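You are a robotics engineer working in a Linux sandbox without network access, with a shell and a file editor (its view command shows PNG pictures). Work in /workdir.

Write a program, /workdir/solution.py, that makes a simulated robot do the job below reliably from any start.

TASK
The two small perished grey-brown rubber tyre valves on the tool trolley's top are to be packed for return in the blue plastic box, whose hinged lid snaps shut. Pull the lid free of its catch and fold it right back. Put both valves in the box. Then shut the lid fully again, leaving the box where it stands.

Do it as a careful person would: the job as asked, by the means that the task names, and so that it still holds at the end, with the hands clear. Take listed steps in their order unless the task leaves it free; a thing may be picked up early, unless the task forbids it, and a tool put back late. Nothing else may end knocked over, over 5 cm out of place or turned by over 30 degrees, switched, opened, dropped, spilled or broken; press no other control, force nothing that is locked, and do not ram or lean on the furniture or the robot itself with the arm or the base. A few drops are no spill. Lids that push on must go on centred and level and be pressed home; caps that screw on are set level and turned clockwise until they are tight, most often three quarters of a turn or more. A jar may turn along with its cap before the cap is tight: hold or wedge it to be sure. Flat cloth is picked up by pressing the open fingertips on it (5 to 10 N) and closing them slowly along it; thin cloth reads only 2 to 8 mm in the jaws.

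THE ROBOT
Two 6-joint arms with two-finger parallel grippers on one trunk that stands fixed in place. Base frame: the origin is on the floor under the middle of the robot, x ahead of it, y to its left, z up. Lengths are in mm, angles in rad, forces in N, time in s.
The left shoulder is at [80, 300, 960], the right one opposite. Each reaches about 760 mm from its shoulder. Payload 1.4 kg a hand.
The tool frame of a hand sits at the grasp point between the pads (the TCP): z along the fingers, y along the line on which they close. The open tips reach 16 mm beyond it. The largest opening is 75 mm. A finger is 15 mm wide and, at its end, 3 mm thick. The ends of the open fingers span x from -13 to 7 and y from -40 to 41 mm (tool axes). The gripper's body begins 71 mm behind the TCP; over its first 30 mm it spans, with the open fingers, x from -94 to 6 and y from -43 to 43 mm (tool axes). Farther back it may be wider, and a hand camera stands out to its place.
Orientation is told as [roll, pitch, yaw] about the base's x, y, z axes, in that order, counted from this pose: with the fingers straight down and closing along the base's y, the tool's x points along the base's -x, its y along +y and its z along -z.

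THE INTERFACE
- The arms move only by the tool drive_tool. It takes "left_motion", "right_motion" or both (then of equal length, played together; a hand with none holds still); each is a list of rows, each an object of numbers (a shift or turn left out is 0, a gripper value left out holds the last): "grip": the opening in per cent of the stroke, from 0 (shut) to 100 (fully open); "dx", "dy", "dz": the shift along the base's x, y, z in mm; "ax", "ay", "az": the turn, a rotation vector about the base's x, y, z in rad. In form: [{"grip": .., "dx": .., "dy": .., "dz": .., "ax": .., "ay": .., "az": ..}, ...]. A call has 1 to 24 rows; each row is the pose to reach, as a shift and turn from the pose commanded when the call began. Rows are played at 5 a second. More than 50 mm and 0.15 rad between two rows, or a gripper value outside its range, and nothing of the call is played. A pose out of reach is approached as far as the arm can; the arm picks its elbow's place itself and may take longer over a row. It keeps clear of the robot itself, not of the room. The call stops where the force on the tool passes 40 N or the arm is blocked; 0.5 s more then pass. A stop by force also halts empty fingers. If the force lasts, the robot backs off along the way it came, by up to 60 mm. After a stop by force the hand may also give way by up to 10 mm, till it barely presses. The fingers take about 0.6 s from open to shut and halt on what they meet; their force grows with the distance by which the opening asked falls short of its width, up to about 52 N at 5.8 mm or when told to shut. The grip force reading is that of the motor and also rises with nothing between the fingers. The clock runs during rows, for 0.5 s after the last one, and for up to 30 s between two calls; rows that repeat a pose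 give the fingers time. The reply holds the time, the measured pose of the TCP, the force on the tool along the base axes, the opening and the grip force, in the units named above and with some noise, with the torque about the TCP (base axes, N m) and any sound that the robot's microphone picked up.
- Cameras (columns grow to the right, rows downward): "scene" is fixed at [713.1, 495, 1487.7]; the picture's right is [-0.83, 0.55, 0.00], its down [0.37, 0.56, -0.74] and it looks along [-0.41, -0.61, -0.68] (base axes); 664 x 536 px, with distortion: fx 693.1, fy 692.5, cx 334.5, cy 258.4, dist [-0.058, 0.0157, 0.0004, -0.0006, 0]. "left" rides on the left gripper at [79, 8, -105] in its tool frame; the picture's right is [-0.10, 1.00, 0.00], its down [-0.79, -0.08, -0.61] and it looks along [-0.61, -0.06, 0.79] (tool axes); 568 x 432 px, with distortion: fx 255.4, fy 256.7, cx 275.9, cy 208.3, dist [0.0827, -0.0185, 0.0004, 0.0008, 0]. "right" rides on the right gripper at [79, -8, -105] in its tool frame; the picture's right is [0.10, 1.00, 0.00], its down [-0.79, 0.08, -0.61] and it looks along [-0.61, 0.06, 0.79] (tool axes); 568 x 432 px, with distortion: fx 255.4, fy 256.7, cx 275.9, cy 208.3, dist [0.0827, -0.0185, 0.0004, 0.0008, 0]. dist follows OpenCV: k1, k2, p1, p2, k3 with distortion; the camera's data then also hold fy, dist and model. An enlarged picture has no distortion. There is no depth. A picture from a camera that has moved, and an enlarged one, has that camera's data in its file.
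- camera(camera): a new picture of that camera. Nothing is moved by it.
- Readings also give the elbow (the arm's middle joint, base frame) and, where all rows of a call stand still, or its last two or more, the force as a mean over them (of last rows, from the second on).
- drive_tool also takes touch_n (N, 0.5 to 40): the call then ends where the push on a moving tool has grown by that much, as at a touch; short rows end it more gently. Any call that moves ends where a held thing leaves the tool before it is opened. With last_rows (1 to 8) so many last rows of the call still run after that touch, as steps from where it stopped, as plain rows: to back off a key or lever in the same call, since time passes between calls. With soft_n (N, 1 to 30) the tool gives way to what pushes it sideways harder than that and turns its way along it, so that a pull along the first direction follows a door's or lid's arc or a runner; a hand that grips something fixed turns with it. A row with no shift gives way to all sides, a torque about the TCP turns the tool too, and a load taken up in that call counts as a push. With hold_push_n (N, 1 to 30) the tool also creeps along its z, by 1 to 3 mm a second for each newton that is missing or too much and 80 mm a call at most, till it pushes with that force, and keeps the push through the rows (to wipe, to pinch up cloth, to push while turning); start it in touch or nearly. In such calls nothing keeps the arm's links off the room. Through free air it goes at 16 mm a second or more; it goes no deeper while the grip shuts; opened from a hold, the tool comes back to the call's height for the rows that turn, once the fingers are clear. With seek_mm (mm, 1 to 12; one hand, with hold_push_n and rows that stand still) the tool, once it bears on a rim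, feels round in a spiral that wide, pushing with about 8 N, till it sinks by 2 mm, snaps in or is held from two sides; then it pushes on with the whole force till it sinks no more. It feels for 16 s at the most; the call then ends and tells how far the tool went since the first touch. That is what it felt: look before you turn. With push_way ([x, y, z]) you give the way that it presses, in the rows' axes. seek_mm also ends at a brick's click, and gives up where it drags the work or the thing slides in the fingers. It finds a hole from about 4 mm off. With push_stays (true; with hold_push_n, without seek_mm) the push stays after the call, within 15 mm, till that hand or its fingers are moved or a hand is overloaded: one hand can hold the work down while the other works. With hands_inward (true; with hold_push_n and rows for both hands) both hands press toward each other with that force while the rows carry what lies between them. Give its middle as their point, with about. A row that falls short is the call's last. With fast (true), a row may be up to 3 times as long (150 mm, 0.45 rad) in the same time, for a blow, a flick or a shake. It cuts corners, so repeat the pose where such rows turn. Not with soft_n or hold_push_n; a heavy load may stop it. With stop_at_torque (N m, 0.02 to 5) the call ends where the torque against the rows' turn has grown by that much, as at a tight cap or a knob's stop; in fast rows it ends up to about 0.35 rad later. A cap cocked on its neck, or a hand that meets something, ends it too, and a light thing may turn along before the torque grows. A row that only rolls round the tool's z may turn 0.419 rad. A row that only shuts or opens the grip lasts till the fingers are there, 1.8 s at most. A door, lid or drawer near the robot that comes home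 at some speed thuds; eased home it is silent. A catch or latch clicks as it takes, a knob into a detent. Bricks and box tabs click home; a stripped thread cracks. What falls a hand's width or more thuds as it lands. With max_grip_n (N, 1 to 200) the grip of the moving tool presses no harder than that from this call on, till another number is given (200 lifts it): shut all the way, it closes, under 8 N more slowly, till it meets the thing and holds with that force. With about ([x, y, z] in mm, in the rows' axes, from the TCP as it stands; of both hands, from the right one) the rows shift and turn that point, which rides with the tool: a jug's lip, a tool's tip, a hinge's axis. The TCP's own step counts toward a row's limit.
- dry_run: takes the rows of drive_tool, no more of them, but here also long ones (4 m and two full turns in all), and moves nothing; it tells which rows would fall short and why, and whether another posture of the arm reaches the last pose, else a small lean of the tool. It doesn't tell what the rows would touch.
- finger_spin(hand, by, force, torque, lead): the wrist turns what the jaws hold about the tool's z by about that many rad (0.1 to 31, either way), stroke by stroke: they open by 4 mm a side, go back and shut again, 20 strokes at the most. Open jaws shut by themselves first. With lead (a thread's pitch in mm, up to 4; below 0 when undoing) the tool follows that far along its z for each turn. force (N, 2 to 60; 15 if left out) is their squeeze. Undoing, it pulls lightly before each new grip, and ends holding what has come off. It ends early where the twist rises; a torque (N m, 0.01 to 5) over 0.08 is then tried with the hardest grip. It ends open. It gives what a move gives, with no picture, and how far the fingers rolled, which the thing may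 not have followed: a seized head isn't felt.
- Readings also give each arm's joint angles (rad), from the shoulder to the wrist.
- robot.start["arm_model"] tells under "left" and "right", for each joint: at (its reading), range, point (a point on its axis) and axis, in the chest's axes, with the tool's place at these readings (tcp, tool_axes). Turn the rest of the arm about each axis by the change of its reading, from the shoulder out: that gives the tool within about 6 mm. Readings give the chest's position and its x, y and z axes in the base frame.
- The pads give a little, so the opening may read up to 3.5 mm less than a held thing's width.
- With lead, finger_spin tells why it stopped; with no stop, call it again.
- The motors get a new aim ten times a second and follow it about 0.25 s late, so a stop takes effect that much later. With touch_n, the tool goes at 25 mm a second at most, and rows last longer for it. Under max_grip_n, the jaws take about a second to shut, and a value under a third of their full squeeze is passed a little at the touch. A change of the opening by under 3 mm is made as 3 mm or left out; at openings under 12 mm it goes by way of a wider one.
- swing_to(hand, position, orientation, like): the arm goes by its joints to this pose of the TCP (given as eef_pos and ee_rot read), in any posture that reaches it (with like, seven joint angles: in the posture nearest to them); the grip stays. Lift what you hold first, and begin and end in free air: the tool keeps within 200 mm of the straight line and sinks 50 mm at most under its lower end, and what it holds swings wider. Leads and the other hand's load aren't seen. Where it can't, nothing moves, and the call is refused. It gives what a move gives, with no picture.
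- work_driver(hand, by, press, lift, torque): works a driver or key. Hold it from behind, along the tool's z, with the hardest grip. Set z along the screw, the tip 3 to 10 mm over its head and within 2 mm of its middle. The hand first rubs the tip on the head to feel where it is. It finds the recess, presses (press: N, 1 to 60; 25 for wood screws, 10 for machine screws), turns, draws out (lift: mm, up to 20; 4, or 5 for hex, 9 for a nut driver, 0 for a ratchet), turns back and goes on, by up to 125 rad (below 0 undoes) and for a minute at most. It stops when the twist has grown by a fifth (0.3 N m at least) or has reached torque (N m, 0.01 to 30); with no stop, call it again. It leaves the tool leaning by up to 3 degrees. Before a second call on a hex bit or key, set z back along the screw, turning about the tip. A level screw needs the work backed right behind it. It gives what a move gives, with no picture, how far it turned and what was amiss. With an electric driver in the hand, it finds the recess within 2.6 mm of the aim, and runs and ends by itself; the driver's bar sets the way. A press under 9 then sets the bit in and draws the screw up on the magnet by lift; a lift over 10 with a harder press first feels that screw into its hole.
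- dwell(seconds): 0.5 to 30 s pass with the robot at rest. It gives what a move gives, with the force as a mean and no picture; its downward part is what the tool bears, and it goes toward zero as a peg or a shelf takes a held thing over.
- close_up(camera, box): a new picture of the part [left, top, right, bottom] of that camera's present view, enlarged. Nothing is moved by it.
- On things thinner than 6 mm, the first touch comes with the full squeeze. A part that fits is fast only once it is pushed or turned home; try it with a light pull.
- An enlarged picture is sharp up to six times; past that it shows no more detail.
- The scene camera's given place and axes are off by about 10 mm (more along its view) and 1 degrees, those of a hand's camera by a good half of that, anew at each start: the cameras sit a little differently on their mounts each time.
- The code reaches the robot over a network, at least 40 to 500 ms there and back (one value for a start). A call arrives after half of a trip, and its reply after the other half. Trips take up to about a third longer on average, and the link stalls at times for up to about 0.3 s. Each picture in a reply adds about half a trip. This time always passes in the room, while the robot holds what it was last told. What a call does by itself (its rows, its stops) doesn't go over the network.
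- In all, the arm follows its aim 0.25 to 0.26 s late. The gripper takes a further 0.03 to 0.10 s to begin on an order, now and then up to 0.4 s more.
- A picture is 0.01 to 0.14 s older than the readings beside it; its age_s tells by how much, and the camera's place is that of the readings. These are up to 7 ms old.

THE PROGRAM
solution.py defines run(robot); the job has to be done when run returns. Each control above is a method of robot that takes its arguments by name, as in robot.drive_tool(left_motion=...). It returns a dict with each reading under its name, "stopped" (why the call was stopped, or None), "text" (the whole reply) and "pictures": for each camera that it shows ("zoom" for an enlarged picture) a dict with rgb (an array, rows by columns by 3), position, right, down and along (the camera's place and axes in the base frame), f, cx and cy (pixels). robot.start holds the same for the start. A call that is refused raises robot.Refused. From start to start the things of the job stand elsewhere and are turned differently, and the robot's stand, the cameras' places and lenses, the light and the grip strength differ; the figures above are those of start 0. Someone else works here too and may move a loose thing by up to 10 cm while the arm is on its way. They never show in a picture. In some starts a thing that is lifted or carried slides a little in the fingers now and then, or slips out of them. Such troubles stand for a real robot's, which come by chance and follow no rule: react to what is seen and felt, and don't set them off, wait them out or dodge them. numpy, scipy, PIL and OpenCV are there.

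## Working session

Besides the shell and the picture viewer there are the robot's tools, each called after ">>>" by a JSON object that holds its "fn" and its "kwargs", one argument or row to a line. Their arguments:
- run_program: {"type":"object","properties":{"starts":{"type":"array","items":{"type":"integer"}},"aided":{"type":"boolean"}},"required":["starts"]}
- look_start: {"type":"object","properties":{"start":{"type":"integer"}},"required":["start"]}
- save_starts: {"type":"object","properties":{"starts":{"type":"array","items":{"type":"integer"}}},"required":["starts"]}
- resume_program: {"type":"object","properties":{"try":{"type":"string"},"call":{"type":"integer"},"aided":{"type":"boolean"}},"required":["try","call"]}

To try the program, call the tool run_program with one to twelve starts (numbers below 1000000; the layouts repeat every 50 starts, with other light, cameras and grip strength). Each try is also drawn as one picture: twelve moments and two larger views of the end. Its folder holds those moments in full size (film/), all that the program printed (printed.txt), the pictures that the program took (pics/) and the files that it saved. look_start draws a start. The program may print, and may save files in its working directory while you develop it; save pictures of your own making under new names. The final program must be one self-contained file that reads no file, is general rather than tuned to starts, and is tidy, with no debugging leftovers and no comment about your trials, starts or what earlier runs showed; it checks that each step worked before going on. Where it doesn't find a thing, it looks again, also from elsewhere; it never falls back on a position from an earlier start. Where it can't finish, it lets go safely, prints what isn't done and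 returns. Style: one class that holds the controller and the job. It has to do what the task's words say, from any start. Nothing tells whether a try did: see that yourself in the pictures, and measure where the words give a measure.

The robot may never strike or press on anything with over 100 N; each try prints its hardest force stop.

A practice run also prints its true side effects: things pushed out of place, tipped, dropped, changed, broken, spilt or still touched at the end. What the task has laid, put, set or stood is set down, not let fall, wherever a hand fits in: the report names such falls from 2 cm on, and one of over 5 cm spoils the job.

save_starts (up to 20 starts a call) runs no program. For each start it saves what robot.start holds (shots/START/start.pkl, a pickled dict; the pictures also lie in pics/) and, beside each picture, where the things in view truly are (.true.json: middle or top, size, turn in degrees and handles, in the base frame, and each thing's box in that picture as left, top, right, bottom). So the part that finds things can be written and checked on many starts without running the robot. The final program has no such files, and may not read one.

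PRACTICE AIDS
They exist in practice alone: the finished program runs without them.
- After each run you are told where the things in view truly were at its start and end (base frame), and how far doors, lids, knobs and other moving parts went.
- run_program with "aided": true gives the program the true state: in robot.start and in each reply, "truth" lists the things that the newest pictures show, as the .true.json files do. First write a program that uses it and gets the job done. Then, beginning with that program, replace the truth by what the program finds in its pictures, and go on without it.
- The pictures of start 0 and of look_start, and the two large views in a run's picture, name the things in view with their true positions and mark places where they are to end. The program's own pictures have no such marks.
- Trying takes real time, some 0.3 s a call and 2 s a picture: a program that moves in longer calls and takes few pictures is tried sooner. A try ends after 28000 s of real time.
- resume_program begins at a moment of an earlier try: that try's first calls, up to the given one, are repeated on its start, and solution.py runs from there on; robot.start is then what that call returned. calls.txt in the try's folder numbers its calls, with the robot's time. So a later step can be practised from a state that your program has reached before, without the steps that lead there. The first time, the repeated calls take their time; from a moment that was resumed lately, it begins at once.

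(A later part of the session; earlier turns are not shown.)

```bash
cd /workdir; wc -l src/*.py; cat src/00_head.py src/10_arms.py
```

```text
  215 src/00_head.py
  169 src/10_arms.py
  191 src/20_sight.py
  268 src/30_survey.py
   90 src/40_carry.py
  243 src/50_lid.py
  210 src/60_valves.py
   45 src/70_job.py
 1431 total
"""Pack two tyre valves into the snap-lid box on the tool trolley.

Lengths are in mm, angles in degrees unless they are joint angles, forces in N. Poses are 4 x 4
matrices. The box frame lies on the mat under the box's middle, with x toward the lid's tab.
"""
import functools
import itertools

import cv2
import numpy as np
from scipy import ndimage
from scipy.spatial.transform import Rotation

inv, norm = np.linalg.inv, np.linalg.norm

LEFT, RIGHT = 'left', 'right'
OTHER = {LEFT: RIGHT, RIGHT: LEFT}
UP = np.array([0.0, 0.0, 1.0])
DOWN = np.diag([-1.0, 1.0, -1.0])                     # the tool's axes with the fingers straight down
TIP = np.array([0.0, 0.0, 16.0])                      # the ends of the shut fingers, in the tool frame
MAT = 770.0                                           # height of the trolley's top
HINGE = np.array([-71.0, 0.0, 44.0])                  # in the box frame
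WIDE_OPEN, AJAR = 105.0, 2.6                          # the lid at its stop, and lying on its catch
LID_RESTS = (WIDE_OPEN, 0.0, AJAR, 60.0, 66.0, 72.0, 78.0, 85.0)
STIFFNESS = np.array([80, 80, 80, 10, 10, 10.0])      # of the joints, N m per rad
BENT = np.array([-4, -4, 0.6, -4, 0.35, -4]), np.array([4, 4, 4, 4, 2.8, 4])    # keeps the arms off singular postures
FRICTION = np.array([3, 13, 10, 5, 6, 4]) * 1e-3      # by which a joint trails its aim, rad

# What the pictures are to tell. For each arm: the offsets of its six joints, the shift of its foot,
# and the shift and turn of its camera. Then the box's spot (x, y, heading).
ARM = {LEFT: slice(0, 15), RIGHT: slice(15, 30)}
BOX = slice(30, 33)
ARM_DOUBT = np.array([0.5, 0.5, 0.5, 3.5, 1.3, 2.5, 4, 4, 4, 0.7, 0.7, 1, 0.55, 0.55, 0.55])
VIEW_DOUBT = np.array([0.8, 0.8, 0.8, 0.15, 0.15, 0.15])
STRAY = 0.03                                          # by which an arm's error changes along its way
GOOD_FIT = 0.87
FINGER_EDGES = np.array([[(-13, 37.3, 6.7), (-32.4, 37.3, -23.1)], [(5.7, 37.3, 6.4), (10.3, 37.6, -45.6)],
                         [(6.8, 41.1, 6.5), (8.7, 44, -17.5)], [(9.2, 48, -27.6), (10.9, 56.8, -53.4)]])

CELL = 5.0                                            # of the map of the trolley's top
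GRID = np.stack(np.meshgrid(np.arange(250, 900, CELL), np.arange(-450, 520, CELL), indexing='ij'), -1)
LOW, TALL = 22.0, 200.0                               # heights allowed for flat things and for the bottle
FOOT = 20.0                                           # up to this height the bottle lies in its own shade
BOTTLE_RADIUS, ARM_RADIUS = 38.0, 44.0
SQUEEZE = 4.5                                         # with which the box is held while it slides
TRAIL = np.array([4.0, 4.0, 4.0])                     # by which the sliding box stays behind the hands
PEG_GAP, PEG_LOAD = 44.0, 24.0                        # of the fingers that stand behind the box as a stop
FORK_GAP = 50.0                                       # of the fingers that lie either side of the lid
PEG_TIP = TIP + (5, 0, 0)
PRY_GAP, PRY_HEIGHT = 24.0, 73.0                      # of the fingers that part the lid from the box

PINCH = np.array([1.0, 0.0, 9.0])                     # where the fingers hold a valve, in the tool frame
PICK_GAP, RELEASE_GAP = 36.0, 27.0
FLOOR, BRIM = 4.0, 44.0                               # of the open box

# A valve lies along x with its cap ahead. Points of its hull, on its rubber cone and just beside that:
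VALVE_RADIUS = 9.0
VALVE = np.array([(x, radius * np.cos(a), radius * np.sin(a)) for x, radius in ((-14, 9), (0, 8), (15, 5), (30, 4))
                  for a in np.arange(8) * np.pi / 4])
CONE = np.array([(x, y * (5.2 - 0.16 * x), 0) for x in range(-11, 16, 5) for y in (-1, 0, 1)])
AROUND_CONE = np.array([(x, y * (11.5 - 0.16 * x), 0) for x in range(-11, 16, 5) for y in (-1, 1)]
                       + [(-19, y, 0) for y in (-5, 0, 5)])


class Failed(Exception):
    """A step of the job that could not be done."""


def pose(turn=np.eye(3), place=(0, 0, 0)):
    T = np.eye(4)
    T[:3, :3], T[:3, 3] = turn, place
    return T


def rot(vector):
    return cv2.Rodrigues(np.asarray(vector, float))[0]


def shift(x=0.0, y=0.0, z=0.0):
    return pose(place=(x, y, z))


def turn(axis, degrees):
    return pose(rot(np.radians(degrees) * np.eye(3)['xyz'.index(axis)]))


def apply(T, points):
    return np.asarray(points, float) @ T[:3, :3].T + T[:3, 3]


def twist(A, B):
    """Shift and rotation vector, along the base axes, that lead from pose A to pose B."""
    return np.r_[B[:3, 3] - A[:3, 3], Rotation.from_matrix(B[:3, :3] @ A[:3, :3].T).as_rotvec()]


def nudge(step):
    """Pose from a shift and a rotation vector in degrees."""
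    return pose(rot(np.radians(step[3:])), step[:3])


def nudge_of(T):
    return np.r_[T[:3, 3], np.degrees(Rotation.from_matrix(T[:3, :3]).as_rotvec())]


def moved(T, step):
    return pose(rot(step[3:]) @ T[:3, :3], T[:3, 3] + step[:3])


def wrap(degrees):
    return (degrees + 180) % 360 - 180


def heading(vector):
    return np.degrees(np.arctan2(vector[1], vector[0]))


def flat(spot):
    """Frame on the mat at spot = (x, y, heading)."""
    return shift(spot[0], spot[1], MAT) @ turn('z', spot[2])


def near(spot, other, distance):
    return norm(spot[:2] - other[:2]) < distance and abs(wrap(spot[2] - other[2])) < distance / 2


def pointing(at, bearing, tilt, roll=0.0, point=TIP):
    """Tool pose with a point of the fingers at a place. They point down and, by tilt, toward the
    bearing; without roll they close across the bearing and the camera rides behind them."""
    return (shift(*at) @ turn('z', bearing) @ turn('y', -tilt) @ turn('z', roll) @ pose(DOWN)
            @ shift(*-np.asarray(point, float)))


def block(xs, ys, zs):
    return np.array([(x, y, z) for x in xs for y in ys for z in zs], float)


def hull_of(mask):
    hull = np.zeros(mask.shape, np.uint8)
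    if mask.any():
        cv2.fillConvexPoly(hull, cv2.convexHull(cv2.findNonZero(mask.astype(np.uint8))), 1)
    return hull > 0


def outline(inset, z, steps=6):
    """The box's rounded outline at a height, drawn in by inset."""
    angles = np.concatenate([np.linspace(0, np.pi / 2, steps) + k * np.pi / 2 for k in range(4)])
    middles = np.repeat([(42.3, 77.9), (-42.3, 77.9), (-42.3, -77.9), (42.3, -77.9)], steps, axis=0)
    return np.c_[middles + max(27.1 - inset, 4) * np.c_[np.cos(angles), np.sin(angles)], np.full(4 * steps, z)]


def rod(x, z, radius, ys):
    angles = np.arange(10) * np.pi / 5
    return np.array([(x + radius * np.cos(a), y, z + radius * np.sin(a)) for a in angles for y in ys])


def swing_of(lid):
    return shift(*HINGE) @ turn('y', -lid) @ shift(*-HINGE)


def box_parts(lid=0.0):
    """Corner points of the box's convex parts, with the lid open by an angle."""
    swung = swing_of(lid)
    base = np.vstack([outline(*ring) for ring in ((9.8, 0), (6.3, 3.6), (0, 43))])
    cover = np.vstack([outline(*ring) for ring in ((0, 44.5), (2.7, 67.1), (4.3, 68.2), (9.4, 72.1), (25.1, 73.8))])
    tab = np.vstack([rod(71.8, 50, 3.5, (-33.5, 33.5)), block((62, 71.8), (-34.5, 34.5), (47, 53))])
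    return [base, apply(swung, cover), apply(swung, tab), block((60, 71.9), (-23.9, 23.9), (22.3, 42)),
            rod(-70.3, 44, 4, (38.4, 77.8)), rod(-70.3, 44, 4, (-77.8, -38.4))]


def beside_box(points):
    """How far points of the box frame lie outside its upright walls."""
    return norm(np.maximum(abs(points[..., :2]) - (42.3, 77.9), 0), axis=-1) - 27.1


def hand_parts(gap):
    """Corner points of the hand's convex parts in the tool frame: fingers, body, wrist and camera."""
    finger = np.vstack([block((-4, 7), (gap / 2, gap / 2 + 3), (16,)), block((-80, 7), (gap / 2, gap / 2 + 30), (-58,))])
    return [finger, finger * [1, -1, 1], block((-94, 7), (-46, 46), (-68, -101)), block((-84, -4), (-40, 40), (-101, -220)),
            block((0, 60), (-12, 12), (-105, -130)), block((60, 100), (-25, 25), (-92, -130))]


@functools.lru_cache(maxsize=64)
def hand_points(gap):
    """Points throughout the fingers, and throughout the rest of the hand."""
    def fill(part, *counts):
        weights = [np.linspace([1, 0], [0, 1], count) for count in counts]
        return np.einsum('ai,bj,ck,ijkx->abcx', *weights, part[np.lexsort(part.T)].reshape(2, 2, 2, 3)).reshape(-1, 3)

    parts = hand_parts(gap)
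    return np.vstack([fill(part, 13, 2, 7) for part in parts[:2]]), np.vstack([fill(part, 5, 5, 5) for part in parts[2:]])


class ValvePacker:
    def __init__(self, robot):
        self.robot = robot
        self.now = dict(robot.start)
        self.arm = {hand: self.read_arm(hand) for hand in (LEFT, RIGHT)}
        self.aim = {hand: self.reading(hand) for hand in self.arm}
        self.lag = {hand: np.array([-FRICTION, FRICTION]) for hand in self.arm}
        self.load = {hand: np.zeros(6) for hand in self.arm}
        self.state = np.zeros(33)
        self.spread = np.diag(np.r_[ARM_DOUBT, ARM_DOUBT, np.ones(3)] ** 2)
        self.lid = None                               # its angle, once the box is found
        self.outset = None                            # the last view, state and spread before it was touched
        self.touched = False
        self.pivot = None                             # the place where it was turned
        self.push = 29.0                              # against the box while its catch is sprung
        self.held = None                              # hull of the valve in the right hand, in the tool frame
        self.views = []
        self.off_low = self.off_tall = np.full(GRID.shape[:2], 1e3)
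        self.votes = None
        self.top = np.ones(GRID.shape[:2], bool)
        self.tilts = {}
        self.seen_from = {hand: self.reading(hand)[:3, 3] for hand in self.arm}

    # ------------------------------------------------------------------ arms

    def read_arm(self, hand):
        model, used = self.now['arm_model'][hand], [0, 1, 3, 4, 5, 6]
        chest = pose(np.array(self.now['chest axes']).T, self.now['chest position'])
        axes = np.array(model['axis'])[used] @ chest[:3, :3].T
        tool_turn = Rotation.from_matrix(chest[:3, :3] @ np.array(model['tool_axes']).T).as_matrix()
        return dict(at=np.array(model['at'])[used], range=np.array(model['range'])[used].T,
                    points=apply(chest, np.array(model['point'])[used]),
                    axes=axes / norm(axes, axis=1)[:, None],
                    tool=pose(tool_turn, apply(chest, model['tcp'])))

    def chain(self, hand, joints, state=None):
        """The tool's pose, and a point on and the direction of each joint's axis: as the motors
        read them or, given a state, as they truly are."""
        arm, T, points, axes = self.arm[hand], np.eye(4), [], []
        if state is not None:
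            offsets = np.radians(state[ARM[hand]][:6])
            levers = np.cross(arm['axes'], arm['tool'][:3, 3] - arm['points'])
            T, joints = shift(*state[ARM[hand]][6:9] - offsets @ levers), joints + offsets
        for point, axis, angle in zip(arm['points'], arm['axes'], joints - arm['at']):
            points.append(apply(T, point))
            axes.append(T[:3, :3] @ axis)
            R = rot(axis * angle)
            T = T @ pose(R, point - R @ point)
        return T @ arm['tool'], np.array(points), np.array(axes)

    def solve(self, hand, target, state, seed=None, margin=0.01):
        """Joint angles for a pose of the tool, and by how much they miss it. Where a joint is at its
        end, the tool's turn gives way before its place does."""
        low, high = self.arm[hand]['range']
        if state is not None:
            low, high = np.maximum(low, BENT[0]), np.minimum(high, BENT[1])
        low, high = low + margin, high - margin
        joints = self.arm[hand]['at'] if seed is None else seed
        for _ in range(40):
            T, points, axes = self.chain(hand, joints, state)
            miss = twist(T, target) * [1, 1, 1, 200, 200, 200]
            slopes = np.vstack([np.cross(axes, T[:3, 3] - points).T, 200 * axes.T])
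            weights, free = np.ones(6), np.ones(6, bool)
            while True:
                J = slopes * weights[:, None] * free
                step = np.linalg.solve(J.T @ J + 60 * np.eye(6), J.T @ (miss * weights))
                stuck = free & np.where(step < 0, joints <= low, joints >= high)
                if not stuck.any():
                    break
                weights[3:], free = 0.15, free & ~stuck
            before, joints = joints, np.clip(joints + step / max(1, abs(step).max() / 0.4), low, high)
            if abs(joints - before).max() < 2e-4:
                break
        return joints, norm(miss)

    def reaches(self, hand, target, margin=0.06, room=0.0):
        """Whether the arm takes a pose with a margin to its joints' ends and with room around it."""
        joints, miss = self.solve(hand, target, self.state, margin=margin)
        return miss < 1 and self.elbow_room(hand, joints) > room

    def reading(self, hand):
        R = Rotation.from_euler('xyz', self.now[hand + '_ee_rot']).as_matrix()
        return pose(R @ DOWN, self.now[hand + '_eef_pos'])

    def joints(self, hand, T=None):
        seed = np.array(self.now[hand + '_joint angles'])[[0, 1, 3, 4, 5, 6]]
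        return self.solve(hand, self.reading(hand) if T is None else T, None, seed, margin=-0.2)[0]

    def tool(self, hand):
        return self.chain(hand, self.joints(hand), self.state)[0]

    def gap(self, hand):
        return self.now[hand + '_finger_gap']

    def drive(self, paths, gaps=None, **options):
        """Plays lists of commanded poses; tells whether they were played to their end."""
        count = max(map(len, paths.values()))
        for first in range(0, count, 24):
            motions = {}
            for hand, path in paths.items():
                part = (path + path[-1:] * count)[first:min(first + 24, count)]
                grip = {'grip': float(gaps[hand]) / 0.75} if hand in (gaps or {}) else {}
                motions[hand + '_motion'] = [
                    dict(zip(('dx', 'dy', 'dz', 'ax', 'ay', 'az'), twist(self.aim[hand], T).tolist()), **grip)
                    for T in part]
                self.aim[hand] = part[-1]
            reply = self.robot.drive_tool(**motions, **options)
            self.now.update(reply)
            if reply['stopped'] or 'out of reach' in reply['text']:
                for hand in paths:
                    self.aim[hand], self.load[hand] = self.reading(hand), np.zeros(6)
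                    self.unjam(hand)
                return False
        return True

    def unjam(self, hand):
        """Frees an arm that has been pushed past the end of a joint, from where no row would be played."""
        joints, (low, high) = self.joints(hand), self.arm[hand]['range']
        if np.maximum(low - joints, joints - high).max() > 0.02:
            joints = np.clip(joints - (0, 0.1, 0, 0, 0, 0), low + 0.1, high - 0.1)
            T = self.chain(hand, joints)[0]
            self.now.update(self.robot.swing_to(
                hand=hand, position=T[:3, 3].tolist(), like=np.insert(joints, 2, 0).tolist(),
                orientation=Rotation.from_matrix(T[:3, :3] @ DOWN).as_euler('xyz').tolist()))
            self.aim[hand] = T

    def follow(self, plans, gaps=None, rest=0, learn=True, **options):
        """Plays lists of (joint angles, joint torques), aiming beyond them by friction and load."""
        paths, ways = {}, {}
        for hand, plan in plans.items():
            joints, last = self.joints(hand), self.aim[hand]
            T, points, axes = self.chain(hand, joints)
            levers = np.maximum(norm(np.cross(axes, T[:3, 3] - points), axis=1), 60)
            lead = np.clip(self.joints(hand, last) - joints - self.load[hand] / STIFFNESS, *self.lag[hand])
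            way, path = np.full(6, -1), []
            for goal, torques in plan:
                turning = abs(goal - joints) * levers > 0.35
                way = np.where(turning, goal > joints, way)
                lead = np.where(turning, np.where(goal > joints, self.lag[hand][1], self.lag[hand][0]), lead)
                joints = np.where(turning, goal, joints)
                aim = np.clip(joints + lead + torques / STIFFNESS, *(self.arm[hand]['range'] + [[0.004], [-0.004]]))
                step = twist(last, self.chain(hand, aim)[0])
                rows = int(max(norm(step[:3]) / 48, norm(step[3:]) / 0.145)) + 1
                path += [moved(last, step * (row + 1) / rows) for row in range(rows)]
                last = path[-1]
            paths[hand], ways[hand], self.load[hand] = path + [last] * rest, way, torques
        done = self.drive(paths, gaps, **options)
        for hand in plans if done and learn else ():
            miss = plans[hand][-1][0] - self.joints(hand)
            for joint in np.flatnonzero(ways[hand] >= 0):
                side = ways[hand][joint]
                limits = sorted([0, (2 * side - 1) * 2.5 * FRICTION[joint]])
                self.lag[hand][side, joint] = np.clip(self.lag[hand][side, joint] + 0.8 * miss[joint], *limits)
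        return done

    def plan(self, hand, stages):
        """Joint angles and torques for stages of (tool pose, force that the fingertips exert)."""
        joints, rows = self.joints(hand), []
        for T, force in stages:
            joints, _ = self.solve(hand, T, self.state, joints)
            T, points, axes = self.chain(hand, joints, self.state)
            rows.append((joints, np.cross(axes, apply(T, TIP) - points) @ force / 1000))
        return rows

    @staticmethod
    def line(start, end, stride=35.0, force=np.zeros(3)):
        step = twist(start, end)
        rows = int(max(norm(step[:3]) / stride, norm(step[3:]) / 0.11)) + 1
        return [(moved(start, step * (row + 1) / rows), force) for row in range(rows)]

    def move(self, hand, *targets, stride=35.0, gap=None, within=None, **options):
        """Straight moves through free air; with within, the last pose is met that closely."""
        stages = [(self.tool(hand), None)]
        for T in targets:
            stages += self.line(stages[-1][0], T, stride)
        done = self.follow({hand: self.plan(hand, stages[1:])}, None if gap is None else {hand: gap}, **options)
        for _ in range(3 if within else 0):
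            if not done or norm(self.tool(hand)[:3, 3] - targets[-1][:3, 3]) < within:
                break
            done = self.follow({hand: self.plan(hand, stages[-1:])}, rest=1)
        return done

    def joint_line(self, hand, start, end):
        samples = [self.chain(hand, joints)[0] for joints in np.linspace(start, end, 9)]
        steps = np.array([twist(A, B) for A, B in zip(samples, samples[1:])])
        rows = int(8 * max(norm(steps[:, :3], axis=1).max() / 44, norm(steps[:, 3:], axis=1).max() / 0.135)) + 1
        return np.linspace(start, end, rows + 1)[1:]

    def press(self, stages, gaps=None, rest=1, **options):
        """Plays stages of (tool pose, force) in contact, with one hand or both."""
        return self.follow({hand: self.plan(hand, rows) for hand, rows in stages.items()}, gaps, rest, learn=False, **options)
```

```bash
cd /workdir; cat src/20_sight.py src/30_survey.py
```

```text
    # ------------------------------------------------------------------ pictures

    def picture(self, hand):
        place, foot = self.reading(hand)[:3, 3], np.arange(6, 9) + ARM[hand].start
        self.spread[foot, foot] += (STRAY * norm(place - self.seen_from[hand])) ** 2
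        self.seen_from[hand] = place
        return self.view_from(hand, self.robot.camera(camera=hand)['pictures'][hand])

    def view_from(self, hand, shot):
        axes = Rotation.from_matrix(np.c_[shot['right'], shot['down'], shot['along']]).as_matrix()
        lens = np.array([[shot['f'], 0, shot['cx']], [0, shot.get('fy', shot['f']), shot['cy']], [0, 0, 1]])
        view = dict(hand=hand, rgb=shot['rgb'], K=lens, dist=np.array(shot.get('dist', np.zeros(5)), float),
                    joints=self.joints(hand), mount=inv(self.reading(hand)) @ pose(axes, shot['position']))
        own = hand_parts(self.gap(hand))[:2] + [block((-94, 9), (-60, 60), (-90, -56))]
        parts = [apply(self.tool(hand), part) for part in own]
        for part in hand_parts(self.gap(OTHER[hand])):
            part = apply(self.tool(OTHER[hand]), part)
            if apply(inv(self.eye(view)), part)[:, 2].min() > 20:
                parts.append(part)
        view['hidden'] = ndimage.distance_transform_edt(~self.cover(view, parts)) < 0.05 * shot['f']
        return view

    def eye(self, view, state=None):
        state = self.state if state is None else state
        hand = view['hand']
        return self.chain(hand, view['joints'], state)[0] @ nudge(state[ARM[hand]][9:]) @ view['mount']

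    @staticmethod
    def through_lens(view, local):
        plane = local[..., :2] / np.maximum(local[..., 2:], 5)
        k1, k2, _, _, k3 = view['dist']
        square = np.minimum((plane ** 2).sum(-1, keepdims=True), 2.0)
        plane = plane * (1 + k1 * square + k2 * square ** 2 + k3 * square ** 3)
        return plane * np.diag(view['K'])[:2] + view['K'][:2, 2]

    def project(self, view, points):
        return self.through_lens(view, apply(inv(self.eye(view)), np.reshape(points, (-1, 3))))

    def seat_camera(self, views):
        """Finds how a camera sits on its mount from the edges of the open fingers in its pictures."""
        view, best = views[0], np.zeros(3)
        edges = np.linspace(FINGER_EDGES[:, 0], FINGER_EDGES[:, 1], 12, axis=1)
        edges = apply(inv(view['mount']), np.vstack([edges, edges * [1, -1, 1]]))
        for blur, step, count in ((2.0, 1.6, 9), (1.0, 0.3, 6)):
            shifts = best + step * block(*[range(-count, count + 1)] * 3) * (1, 1, 2)
            pixels = self.through_lens(view, edges + shifts[:, None, None])
            along = pixels[:, :, -1:] - pixels[:, :, :1]
            across = along[..., ::-1] * [1, -1] * blur / norm(along, axis=-1, keepdims=True)
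            sides = [(pixels + sign * across).reshape(len(shifts), -1, 2).astype(np.float32) for sign in (1, -1)]
            contrast = 0
            for shot in views:
                colour = cv2.GaussianBlur(np.log(shot['rgb'].astype(np.float32) + 20), (0, 0), blur)
                one, other = (cv2.remap(colour, side, None, cv2.INTER_LINEAR) for side in sides)
                contrast += np.sqrt(norm(one - other, axis=2)).sum(1)
            best = shifts[contrast.argmax()]
        self.state[ARM[view['hand']]][9:12] = -view['mount'][:3, :3] @ best

    @staticmethod
    def unproject(view, pixels):
        return cv2.undistortPoints(np.asarray(pixels, float).reshape(-1, 1, 2), view['K'], view['dist'])[:, 0]

    def on_plane(self, view, pixels, height):
        """Where the rays of pixels meet a level plane at a height over the mat."""
        plane, eye = self.unproject(view, pixels), self.eye(view)
        rays = np.c_[plane, np.ones(len(plane))] @ eye[:3, :3].T
        return eye[:3, 3] + rays * (MAT + height - eye[2, 3]) / np.minimum(rays[:, 2:], -0.02)

    def cover(self, view, parts):
        """The pixels that convex parts cover."""
        mask = np.zeros(view['rgb'].shape[:2], np.uint8)
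        for part in parts:
            cv2.fillConvexPoly(mask, cv2.convexHull(self.project(view, part).clip(-9e3, 9e3).astype(np.int32)), 1)
        return mask > 0

    def sample(self, view, points, image):
        """An image's values at the pixels of points, NaN where these are not in view."""
        u, v = self.project(view, points).T
        seen = ndimage.map_coordinates(view['hidden'], [v, u], order=0, cval=True) == 0
        values = ndimage.map_coordinates(image.astype(np.float32), [v, u], order=1)
        return np.where(seen, values, np.nan).reshape(np.shape(points)[:-1])

    @staticmethod
    def blue(view, expected=True):
        """The pixels that have the blue found where the box is expected, those that may be a sheen
        on it, and how blue each pixel is."""
        red, green, blue = cv2.GaussianBlur(view['rgb'].astype(np.float32), (0, 0), 0.7).transpose(2, 0, 1)
        depth = (blue - red) / (blue + 1)
        bluish = (blue - red > 18) & (green > 0.3 * blue) & (green < 0.9 * blue)
        sure = bluish & (depth > 0.42) & expected
        if sure.sum() < 50:
            return sure, sure, blue
        mask = bluish & (depth > max(0.77 * np.median(depth[sure]), 0.36))
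        mask |= (blue > min(1.12 * np.percentile(blue[sure], 70), 250)) & (blue - red > 25)
        sheen = (blue > 0.85 * np.median(blue[sure])) & (blue - red > 10)
        return ndimage.binary_opening(mask, np.ones((3, 3))), sheen, blue - 0.7 * red

    def box_edge(self, view, expected):
        """The blue patches that lie mostly on the expected pixels, and the points of their outline."""
        mask, sheen, strength = self.blue(view, expected)
        labels, _ = ndimage.label(mask & (ndimage.distance_transform_edt(~expected) < 45))
        sizes = np.bincount(labels.ravel())
        mask = ((np.bincount(labels.ravel(), expected.ravel()) > 0.3 * sizes) & (sizes > 30))[labels] & (labels > 0)
        mask |= sheen & hull_of(mask)
        mask = ndimage.binary_fill_holes(cv2.morphologyEx(mask.astype(np.uint8), cv2.MORPH_CLOSE, np.ones((5, 5))))
        clear = ndimage.binary_erosion(~view['hidden'], iterations=3)
        points, across = [np.zeros((0, 2))], np.arange(-3, 3.01, 0.25)
        for contour in cv2.findContours(mask.astype(np.uint8), cv2.RETR_EXTERNAL, cv2.CHAIN_APPROX_NONE)[0]:
            pixels = contour[:, 0]
            smooth = ndimage.gaussian_filter1d(pixels.astype(float), 1.5, axis=0, mode='wrap')
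            normals = (np.roll(smooth, -1, 0) - np.roll(smooth, 1, 0))[:, ::-1] * [1, -1]
            normals /= norm(normals, axis=1)[:, None] + 1e-9
            probes = smooth[:, None] + normals[:, None] * across[:, None]
            profile = ndimage.map_coordinates(strength, [probes[..., 1], probes[..., 0]], order=1, mode='nearest')
            weights = abs(np.gradient(profile, axis=1)) ** 3 + 1e-9
            exact = smooth + normals * (weights @ across / weights.sum(1))[:, None]
            points.append(exact[clear[pixels[:, 1], pixels[:, 0]]][::2])
        return mask, np.vstack(points)

    @staticmethod
    def match(edge, parts, box_to_camera):
        """For each outline point, the nearest place on the model's outline and the normal there."""
        best = np.full(len(edge), np.inf)
        places, normals = np.zeros((len(edge), 3)), np.zeros((len(edge), 2))
        for part in parts:
            local = apply(box_to_camera, part)
            depth = np.maximum(local[:, 2], 5)
            plane = local[:, :2] / depth[:, None]
            a = cv2.convexHull(plane.astype(np.float32), returnPoints=False).ravel()
            b = np.roll(a, -1)
            sides = plane[b] - plane[a]
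            outward = sides[:, ::-1] * [1, -1] / (norm(sides, axis=1)[:, None] + 1e-12)
            beyond = edge @ outward.T - (plane[a] * outward).sum(1)
            k, distance = beyond.argmax(1), beyond.max(1)
            t = (((edge - plane[a[k]]) * sides[k]).sum(1) / ((sides[k] ** 2).sum(1) + 1e-12)).clip(0, 1)
            t = t * depth[a[k]] / (t * depth[a[k]] + (1 - t) * depth[b[k]])
            nearer = distance < best
            best[nearer], normals[nearer] = distance[nearer], outward[k[nearer]]
            places[nearer] = (part[a[k]] + t[:, None] * (part[b[k]] - part[a[k]]))[nearer]
        return places, normals

    def fit(self, view, edge, model, spread, lid=0.0):
        """Finds the parameters with which model(parameters), the box's pose in the camera's frame,
        explains the outline points. spread is their covariance beforehand; returns them, their
        covariance after this view and each point's miss in pixels."""
        edge, parts, focal = self.unproject(view, edge), box_parts(lid), view['K'][0, 0]
        x, prior = np.zeros(len(spread)), inv(spread)
        for scale in np.r_[np.geomspace(20, 0.6, 18), [0.6] * 8]:
            places, normals = self.match(edge, parts, model(x))

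            def misses(parameters):
                local = apply(model(parameters), places)
                return ((edge - local[:, :2] / np.maximum(local[:, 2:], 5)) * normals).sum(1) * focal

            miss = misses(x)
            J = np.array([misses(x + step) - miss for step in 1e-4 * np.eye(len(x))]).T / 1e-4
            weights = 1 / (1 + (miss / scale) ** 2) / (3 * scale) ** 2
            information = J.T @ (J * weights[:, None]) + prior
            x = x - np.linalg.solve(information, J.T @ (weights * miss) + prior @ x)
        return x, inv(information), miss

    def explain(self, view, lid=0.0, learn=True):
        """Fits the box to a view from about where it is believed to be. Returns how well it fits,
        from 0 to 1; a good fit corrects the box's spot and the arms' errors."""
        def relative(state):
            return inv(self.eye(view, state)) @ flat(state[BOX])

        spread, view['close'] = self.spread, 0.0
        mask, edge = self.box_edge(view, self.box_pixels(view, flat(self.state[BOX]), lid))
        if len(edge) < 40:
            return 0.0
        before = relative(self.state)
        slopes = np.array([nudge_of(relative(self.state + step) @ inv(before))
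                           for step in 0.01 * np.eye(len(self.state))]).T / 0.01
        doubt = slopes @ spread @ slopes.T + np.diag(VIEW_DOUBT ** 2)
        step, doubt_left, miss = self.fit(view, edge, lambda x: nudge(x) @ before, doubt, lid)
        seen = nudge(step) @ before
        drawn, shown = self.box_pixels(view, self.eye(view) @ seen, lid), ~view['hidden']
        overlap = (drawn & mask & shown).sum() / max(((drawn | mask) & shown).sum(), 1)
        quality = overlap * (0.7 + 0.3 * (abs(miss) < 1.2).mean()) * (step @ inv(doubt) @ step < 60)
        if learn and quality > GOOD_FIT:
            gain = spread @ slopes.T @ inv(doubt)
            state = self.state + gain @ step
            explained = (slopes @ gain @ step)
            self.state = state + gain @ (nudge_of(nudge(explained) @ before @ inv(relative(state))))
            self.spread = spread - gain @ (doubt - doubt_left) @ gain.T
        view['close'] = (abs(miss) < 0.7).mean()
        return quality

    def box_pixels(self, view, box, lid=0.0):
        return self.cover(view, [apply(box, part) for part in box_parts(lid)])

    # ------------------------------------------------------------------ the trolley's top

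    def box(self):
        return flat(self.state[BOX])

    def against_mat(self, view, mat):
        """Holds a view against the colour at some points of the bare mat. Votes for each cell of the map,
        the more strongly the nearer it is: that another colour stands on it, that none does, that it is
        uneven in any way, and that it is not."""
        cells = np.dstack([GRID, np.full(GRID.shape[:2], MAT)])
        colour = np.log(cv2.GaussianBlur(view['rgb'].astype(np.float32), (0, 0), 1.0) + 12)
        blocked = view['hidden'] | (ndimage.distance_transform_edt(~self.box_pixels(view, self.box(), self.lid)) < 7)
        view, mat = dict(view, hidden=blocked), mat[self.sample(view, mat, blocked) == 0]
        if len(mat) < 10:
            return np.zeros((4, *GRID.shape[:2]))
        u, v = self.project(view, mat).round().astype(int).T
        colour -= np.median(colour[v, u], axis=0)
        light = colour.mean(2)
        odd = (light > 0.55) | (norm(colour - light[..., None], axis=2) > 0.14)
        rough = self.sample(view, cells, odd | (light < -0.65) | (np.hypot(*np.gradient(light)) > 0.05))
        standing = self.sample(view, cells + FOOT * UP, ndimage.binary_closing(odd, iterations=2))
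        return np.nan_to_num([standing, 1 - standing, rough, 1 - rough]) / norm(cells - self.eye(view)[:3, 3], axis=2) ** 4

    def bare_mat(self):
        return np.insert(GRID[self.off_low > 20], 2, MAT, axis=1)

    def chart(self, mat):
        """Maps the distances to flat things, the rim among them, and to the bottle, given points of the bare mat."""
        self.votes = sum(self.against_mat(view, mat) for view in self.views)
        uneven, even = self.votes[2:]
        beside = beside_box(apply(inv(self.box()), np.insert(GRID, 2, MAT, axis=2)))
        labels, _ = ndimage.label((uneven >= even) & (beside > 4) & ((uneven > 0) | (beside > 70)))
        specks = np.bincount(labels.ravel()) < 10
        labels, _ = ndimage.label(ndimage.binary_opening(specks[labels] | (labels == 0), iterations=2))
        free = labels == labels.flat[beside.argmin()]
        self.top = ndimage.binary_dilation(hull_of(ndimage.binary_opening(free, iterations=5)), iterations=7)
        self.off_low = ndimage.distance_transform_edt(free) * CELL
        self.chart_bottle()

    def chart_bottle(self):
        """Takes the bottle to stand where a disc of its size is the most coloured, and the mat around it the least."""
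        coloured, bare = self.votes[:2] / (self.votes[:2].sum(0) + 1e-30) * self.top
        radius = np.hypot(*np.mgrid[-11:12, -11:12]) * CELL
        disc, ring = radius < BOTTLE_RADIUS - 3, abs(radius - BOTTLE_RADIUS - 12) < 7
        filled, rimmed = ndimage.convolve(coloured, disc / disc.sum()), ndimage.convolve(bare, ring / ring.sum())
        best = np.argmax(1.5 * filled + rimmed * (filled > 0.6))
        if filled.flat[best] > 0.6:
            self.off_tall = norm(GRID - GRID.reshape(-1, 2)[best], axis=2) - BOTTLE_RADIUS

    @staticmethod
    def on_map(layer, points):
        cells = (points[..., :2] - GRID[0, 0]) / CELL
        return ndimage.map_coordinates(layer, np.moveaxis(cells, -1, 0), float, order=1, mode='nearest')

    def room(self, points, box=True, sink=0.0):
        """The least distance of points from the things on the mat and from the mat, taken as lower by sink."""
        height = points[:, 2] - MAT
        distances = [height + sink, np.maximum(self.on_map(self.off_low, points), height - LOW),
                     np.maximum(self.on_map(self.off_tall, points), height - TALL)]
        if box and self.lid is not None:
            base = apply(inv(self.box()), points)
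            cover, wall = apply(inv(swing_of(self.lid)), base), beside_box(base)
            distances += [np.maximum(abs(wall + 3) - 3 if self.lid > 90 else wall, height - BRIM),
                          np.maximum(beside_box(cover), abs(cover[:, 2] - 60) - 16)]
        return np.min(distances)

    def clearance(self, T, gap=0.0, box=True, sink=0.0):
        """The room around a hand at a pose; its fingers may sink toward the mat."""
        fingers, body = hand_points(gap)
        return min(self.room(apply(T, fingers), box, sink), self.room(apply(T, body), box))

    def elbow_room(self, hand, joints):
        """The room around the forearm and the motors of the wrist."""
        elbow, wrist, motor = self.chain(hand, joints, self.state)[1][2:5]
        return self.room(np.vstack([np.linspace(elbow, wrist, 8), motor]), box=False) - ARM_RADIUS

    def route_lack(self, hand, route, gap):
        """By how much a route of joint angles lacks room, of which it needs more the farther it is from its ends."""
        poses = np.array([self.chain(hand, joints, self.state)[0] for joints in route])
        room = np.array([min(self.clearance(T, gap), self.elbow_room(hand, joints)) for T, joints in zip(poses, route)])
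        wanted = [room[end] + 0.4 * norm(poses[:, :3, 3] - poses[end, :3, 3], axis=1) for end in (0, -1)]
        return max((np.min(wanted, axis=0).clip(max=40) - room).max() - 4, 0)

    def travel(self, targets, gaps=None):
        """Moves by the joints, with the arm raised on the way as far as the things require."""
        plans = {}
        for hand, T in targets.items():
            start, (end, _) = self.joints(hand), self.solve(hand, T, self.state, margin=0.03)
            gap, routes = max(self.gap(hand), (gaps or {}).get(hand, 0)), []
            for lift in (0, 0.12, 0.25, 0.4):
                up = np.array([0, -lift, 0, 0, 0, 0])
                corners = [start, start + up, end + up, end] if lift else [start, end]
                route = np.vstack([self.joint_line(hand, a, b) for a, b in zip(corners, corners[1:])])
                routes.append((round(self.route_lack(hand, [start, *route], gap) / 3), lift, route))
                if routes[-1][0] == 0:
                    break
            plans[hand] = [(joints, np.zeros(6)) for joints in min(routes, key=lambda option: option[:2])[2]]
        return self.follow(plans, gaps, rest=1)

    def park(self, *hands):
        """Takes hands out of the way; from there the left camera watches the box."""
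        poses = {LEFT: pointing((300, 380, 1010), -40, 28), RIGHT: pointing((260, -270, 1020), 10, 8)}
        return self.travel({hand: poses[hand] for hand in hands})

    # ------------------------------------------------------------------ finding the box

    def wake(self):
        """Lifts the hands clear of the trolley and finds how their cameras sit."""
        views = {hand: [self.view_from(hand, self.now['pictures'][hand])] for hand in self.arm}
        for roll in (0, 55):
            targets = {hand: pointing((320, side * 300, 1000), 0, 8, side * roll) for hand, side in ((LEFT, 1), (RIGHT, -1))}
            self.follow({hand: self.plan(hand, self.line(self.tool(hand), T)) for hand, T in targets.items()},
                        {LEFT: 75, RIGHT: 75}, rest=1)
            for hand in self.arm:
                views[hand].append(self.picture(hand))
        for hand in self.arm:
            self.seat_camera(views[hand])

    def look(self, hand, target, distance=340.0, roll=0.0, tilt=0):
        """Takes a picture of a place from as steeply above as the arm allows."""
        bearing = heading(np.subtract(target, self.arm[hand]['points'][0]))
        point = np.array([79, 0, -105]) + distance * np.array([-0.34, 0, 0.94])
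        for tilt in range(tilt, 76, 4):
            T = pointing(target, bearing, tilt, roll, point)
            if self.clearance(T) > (45 if self.lid is not None else 130) and self.reaches(hand, T, 0.08, 30):
                self.travel({hand: T}, {hand: 0})
                break
        return self.picture(hand)

    def blue_patches(self, view):
        """Middle and heading of each blue patch that could be the box or a part of it."""
        size = np.array(view['hidden'].shape)
        places = self.on_plane(view, np.argwhere(np.ones(size))[:, ::-1], 60).reshape(*size, 3)[..., :2]
        in_reach = (abs(places - (540, 50)) < (260, 420)).all(2) & ~view['hidden']
        labels, _ = ndimage.label(ndimage.binary_opening(self.blue(view, in_reach)[0] & in_reach, np.ones((7, 7))))
        sizes, patches = np.bincount(labels.ravel()), []
        for label in np.argsort(-sizes[1:])[:3] + 1:
            middle, sides, angle = cv2.minAreaRect(places[labels == label].astype(np.float32))
            if 45 < min(sides) and max(sides) < 400:
                patches.append(np.array([*middle, angle + 90 * (sides[0] > sides[1])]))
        return patches

    def suppose(self, spot, doubt):
        """Takes the box to be at a spot, whatever was known of it before."""
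        self.state[BOX] = spot
        self.spread[BOX], self.spread[:, BOX] = 0, 0
        self.spread[BOX, BOX] = np.diag(np.square(doubt))

    def recognise(self, view, lid=0.0, headings=None):
        """Tries the box on each blue patch of a view; keeps the best fit if it is a good one."""
        kept, trials = (self.state.copy(), self.spread.copy()), []
        for patch in self.blue_patches(view):
            for facing in headings or (patch[2], patch[2] + 90):
                self.state, self.spread = kept[0].copy(), kept[1].copy()
                self.suppose((*patch[:2], facing), (50, 50, 20))
                trials.append((self.explain(view, lid), self.state, self.spread))
        quality, *best = max(trials, key=lambda trial: trial[0], default=(0,))
        self.state, self.spread = best if quality > GOOD_FIT else kept
        return quality > GOOD_FIT

    def search_box(self):
        for hand, place in ((LEFT, (480, 170)), (LEFT, (480, 20)), (LEFT, (620, 230)), (RIGHT, (420, -100))):
            self.park(OTHER[hand])
            view = self.look(hand, (*place, MAT + 40), 400)
            if self.recognise(view):
                return view
            for patch in self.blue_patches(view):
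                view = self.look(hand, (*patch[:2], MAT + 40), 380)
                if self.recognise(view):
                    return view
        raise Failed('the blue box was not found')

    def face_front(self):
        """Fits all views with either long side as the front and keeps the better; returns its lead."""
        kept, trials = (self.state, self.spread), []
        for flip in (0, 180):
            self.state, self.spread = kept[0].copy(), kept[1].copy()
            self.suppose(kept[0][BOX] + (0, 0, flip), (15, 15, 6))
            for view in self.views:
                self.explain(view)
            trials.append((sum(view['close'] for view in self.views), self.state, self.spread))
        trials.sort(key=lambda trial: trial[0])
        _, self.state, self.spread = trials[1]
        return trials[1][0] - trials[0][0]

    def survey(self):
        """Finds the box, which way it faces and what else is on the trolley, and calibrates the arms on it."""
        self.lid, self.views = None, []
        self.views.append(self.search_box())
        self.lid, middle = 0.0, apply(self.box(), (0, 0, 40))
        self.park(RIGHT)
        self.views += [self.look(LEFT, middle, 340, roll) for roll in (-95, -45, 20, 80)]
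        for roll, tilt in ((45, 28), (-45, 28), (-95, 28), (95, 28), (None, None)):
            before = self.state, self.spread
            if self.face_front() > 0.3 or roll is None:
                break
            self.state, self.spread = before
            self.views.append(self.look(LEFT, middle, 300, roll, tilt))
        self.views += [self.look(LEFT, (480, -130, MAT), 450, roll) for roll in (0, -60)]
        self.chart(apply(self.box(), np.vstack([outline(-width, 0, 12) for width in (15, 30, 45, 60)])))
        self.chart(self.bare_mat())
        self.park(LEFT)
        for roll in (-70, 0, 50):
            self.views.append(self.look(RIGHT, middle, 340, roll))
            self.explain(self.views[-1])
        self.views.append(self.look(RIGHT, (*GRID[self.top].mean(0) - (50, 190), MAT), 380, -50))
        self.chart(self.bare_mat())
        self.locate()

    def glance(self, *hands):
        """Takes pictures from where the hands are; tells whether the box is seen about where it should be."""
        return any([self.explain(self.picture(hand), self.lid) > GOOD_FIT for hand in hands])

    def lid_seen(self, view, angles):
        """Takes the lid to be at the one of some angles that fits a view best; tells whether any fits."""
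        fits = [(self.explain(view, angle, learn=False) > GOOD_FIT) * (1 + view['close']) for angle in angles]
        if max(fits):
            self.lid = angles[np.argmax(fits)]
            self.explain(view, self.lid)
        return max(fits) > 0

    def jostled(self, doubt):
        """Allows for the box to have been pushed by about a distance."""
        self.spread[BOX, BOX] += np.diag([doubt, doubt, doubt / 3]) ** 2

    def locate(self, angles=None):
        """Finds the box again after it may have moved, and at which of some angles its lid is."""
        angles = angles or (self.lid,)
        self.lid = WIDE_OPEN if WIDE_OPEN in angles else self.lid
        for hand, roll in ((LEFT, 0), (LEFT, -70), (RIGHT, 0), (LEFT, 60)):
            self.park(OTHER[hand])
            view = self.look(hand, apply(self.box(), (0, 0, 40)), 380, roll)
            if self.lid_seen(view, angles) or (
                    any(self.recognise(view, angle, [self.state[BOX][2]]) for angle in angles) and self.lid_seen(view, angles)):
                if not self.touched:
                    self.outset = view, self.state.copy(), self.spread.copy()
                return view
        raise Failed('the box is no longer to be seen')

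    def approach(self, spot, targets, gaps):
        """Brings the hands to poses near the box; tells whether it still stands at the spot that they are meant for."""
        self.travel(targets, gaps)
        if not (self.glance(LEFT, RIGHT) and near(self.state[BOX], spot, 14)):
            self.locate()
            if not near(self.state[BOX], spot, 14):
                return False
            self.travel(targets, gaps)
            self.glance(LEFT, RIGHT)
        self.touched = True
        return True

    def home(self):
        """Where the box stood at the outset. What is believed of the arms has drifted since then; a
        view from the same pose as then, read with both beliefs, tells by how much."""
        first, state, spread = self.outset
        hand = first['hand']
        self.park(OTHER[hand])
        self.travel({hand: self.chain(hand, first['joints'], self.state)[0]}, {hand: 0})
        view = self.picture(hand)
        if self.explain(view, self.lid) < GOOD_FIT:
            view = self.locate()
        kept, (self.state, self.spread) = (self.state, self.spread), (state.copy(), spread.copy())
        self.suppose(kept[0][BOX], (30, 30, 8))
        self.explain(view, self.lid)
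        drift = kept[0][BOX] - self.state[BOX]
        self.state, self.spread = kept
        return state[BOX] + drift
```

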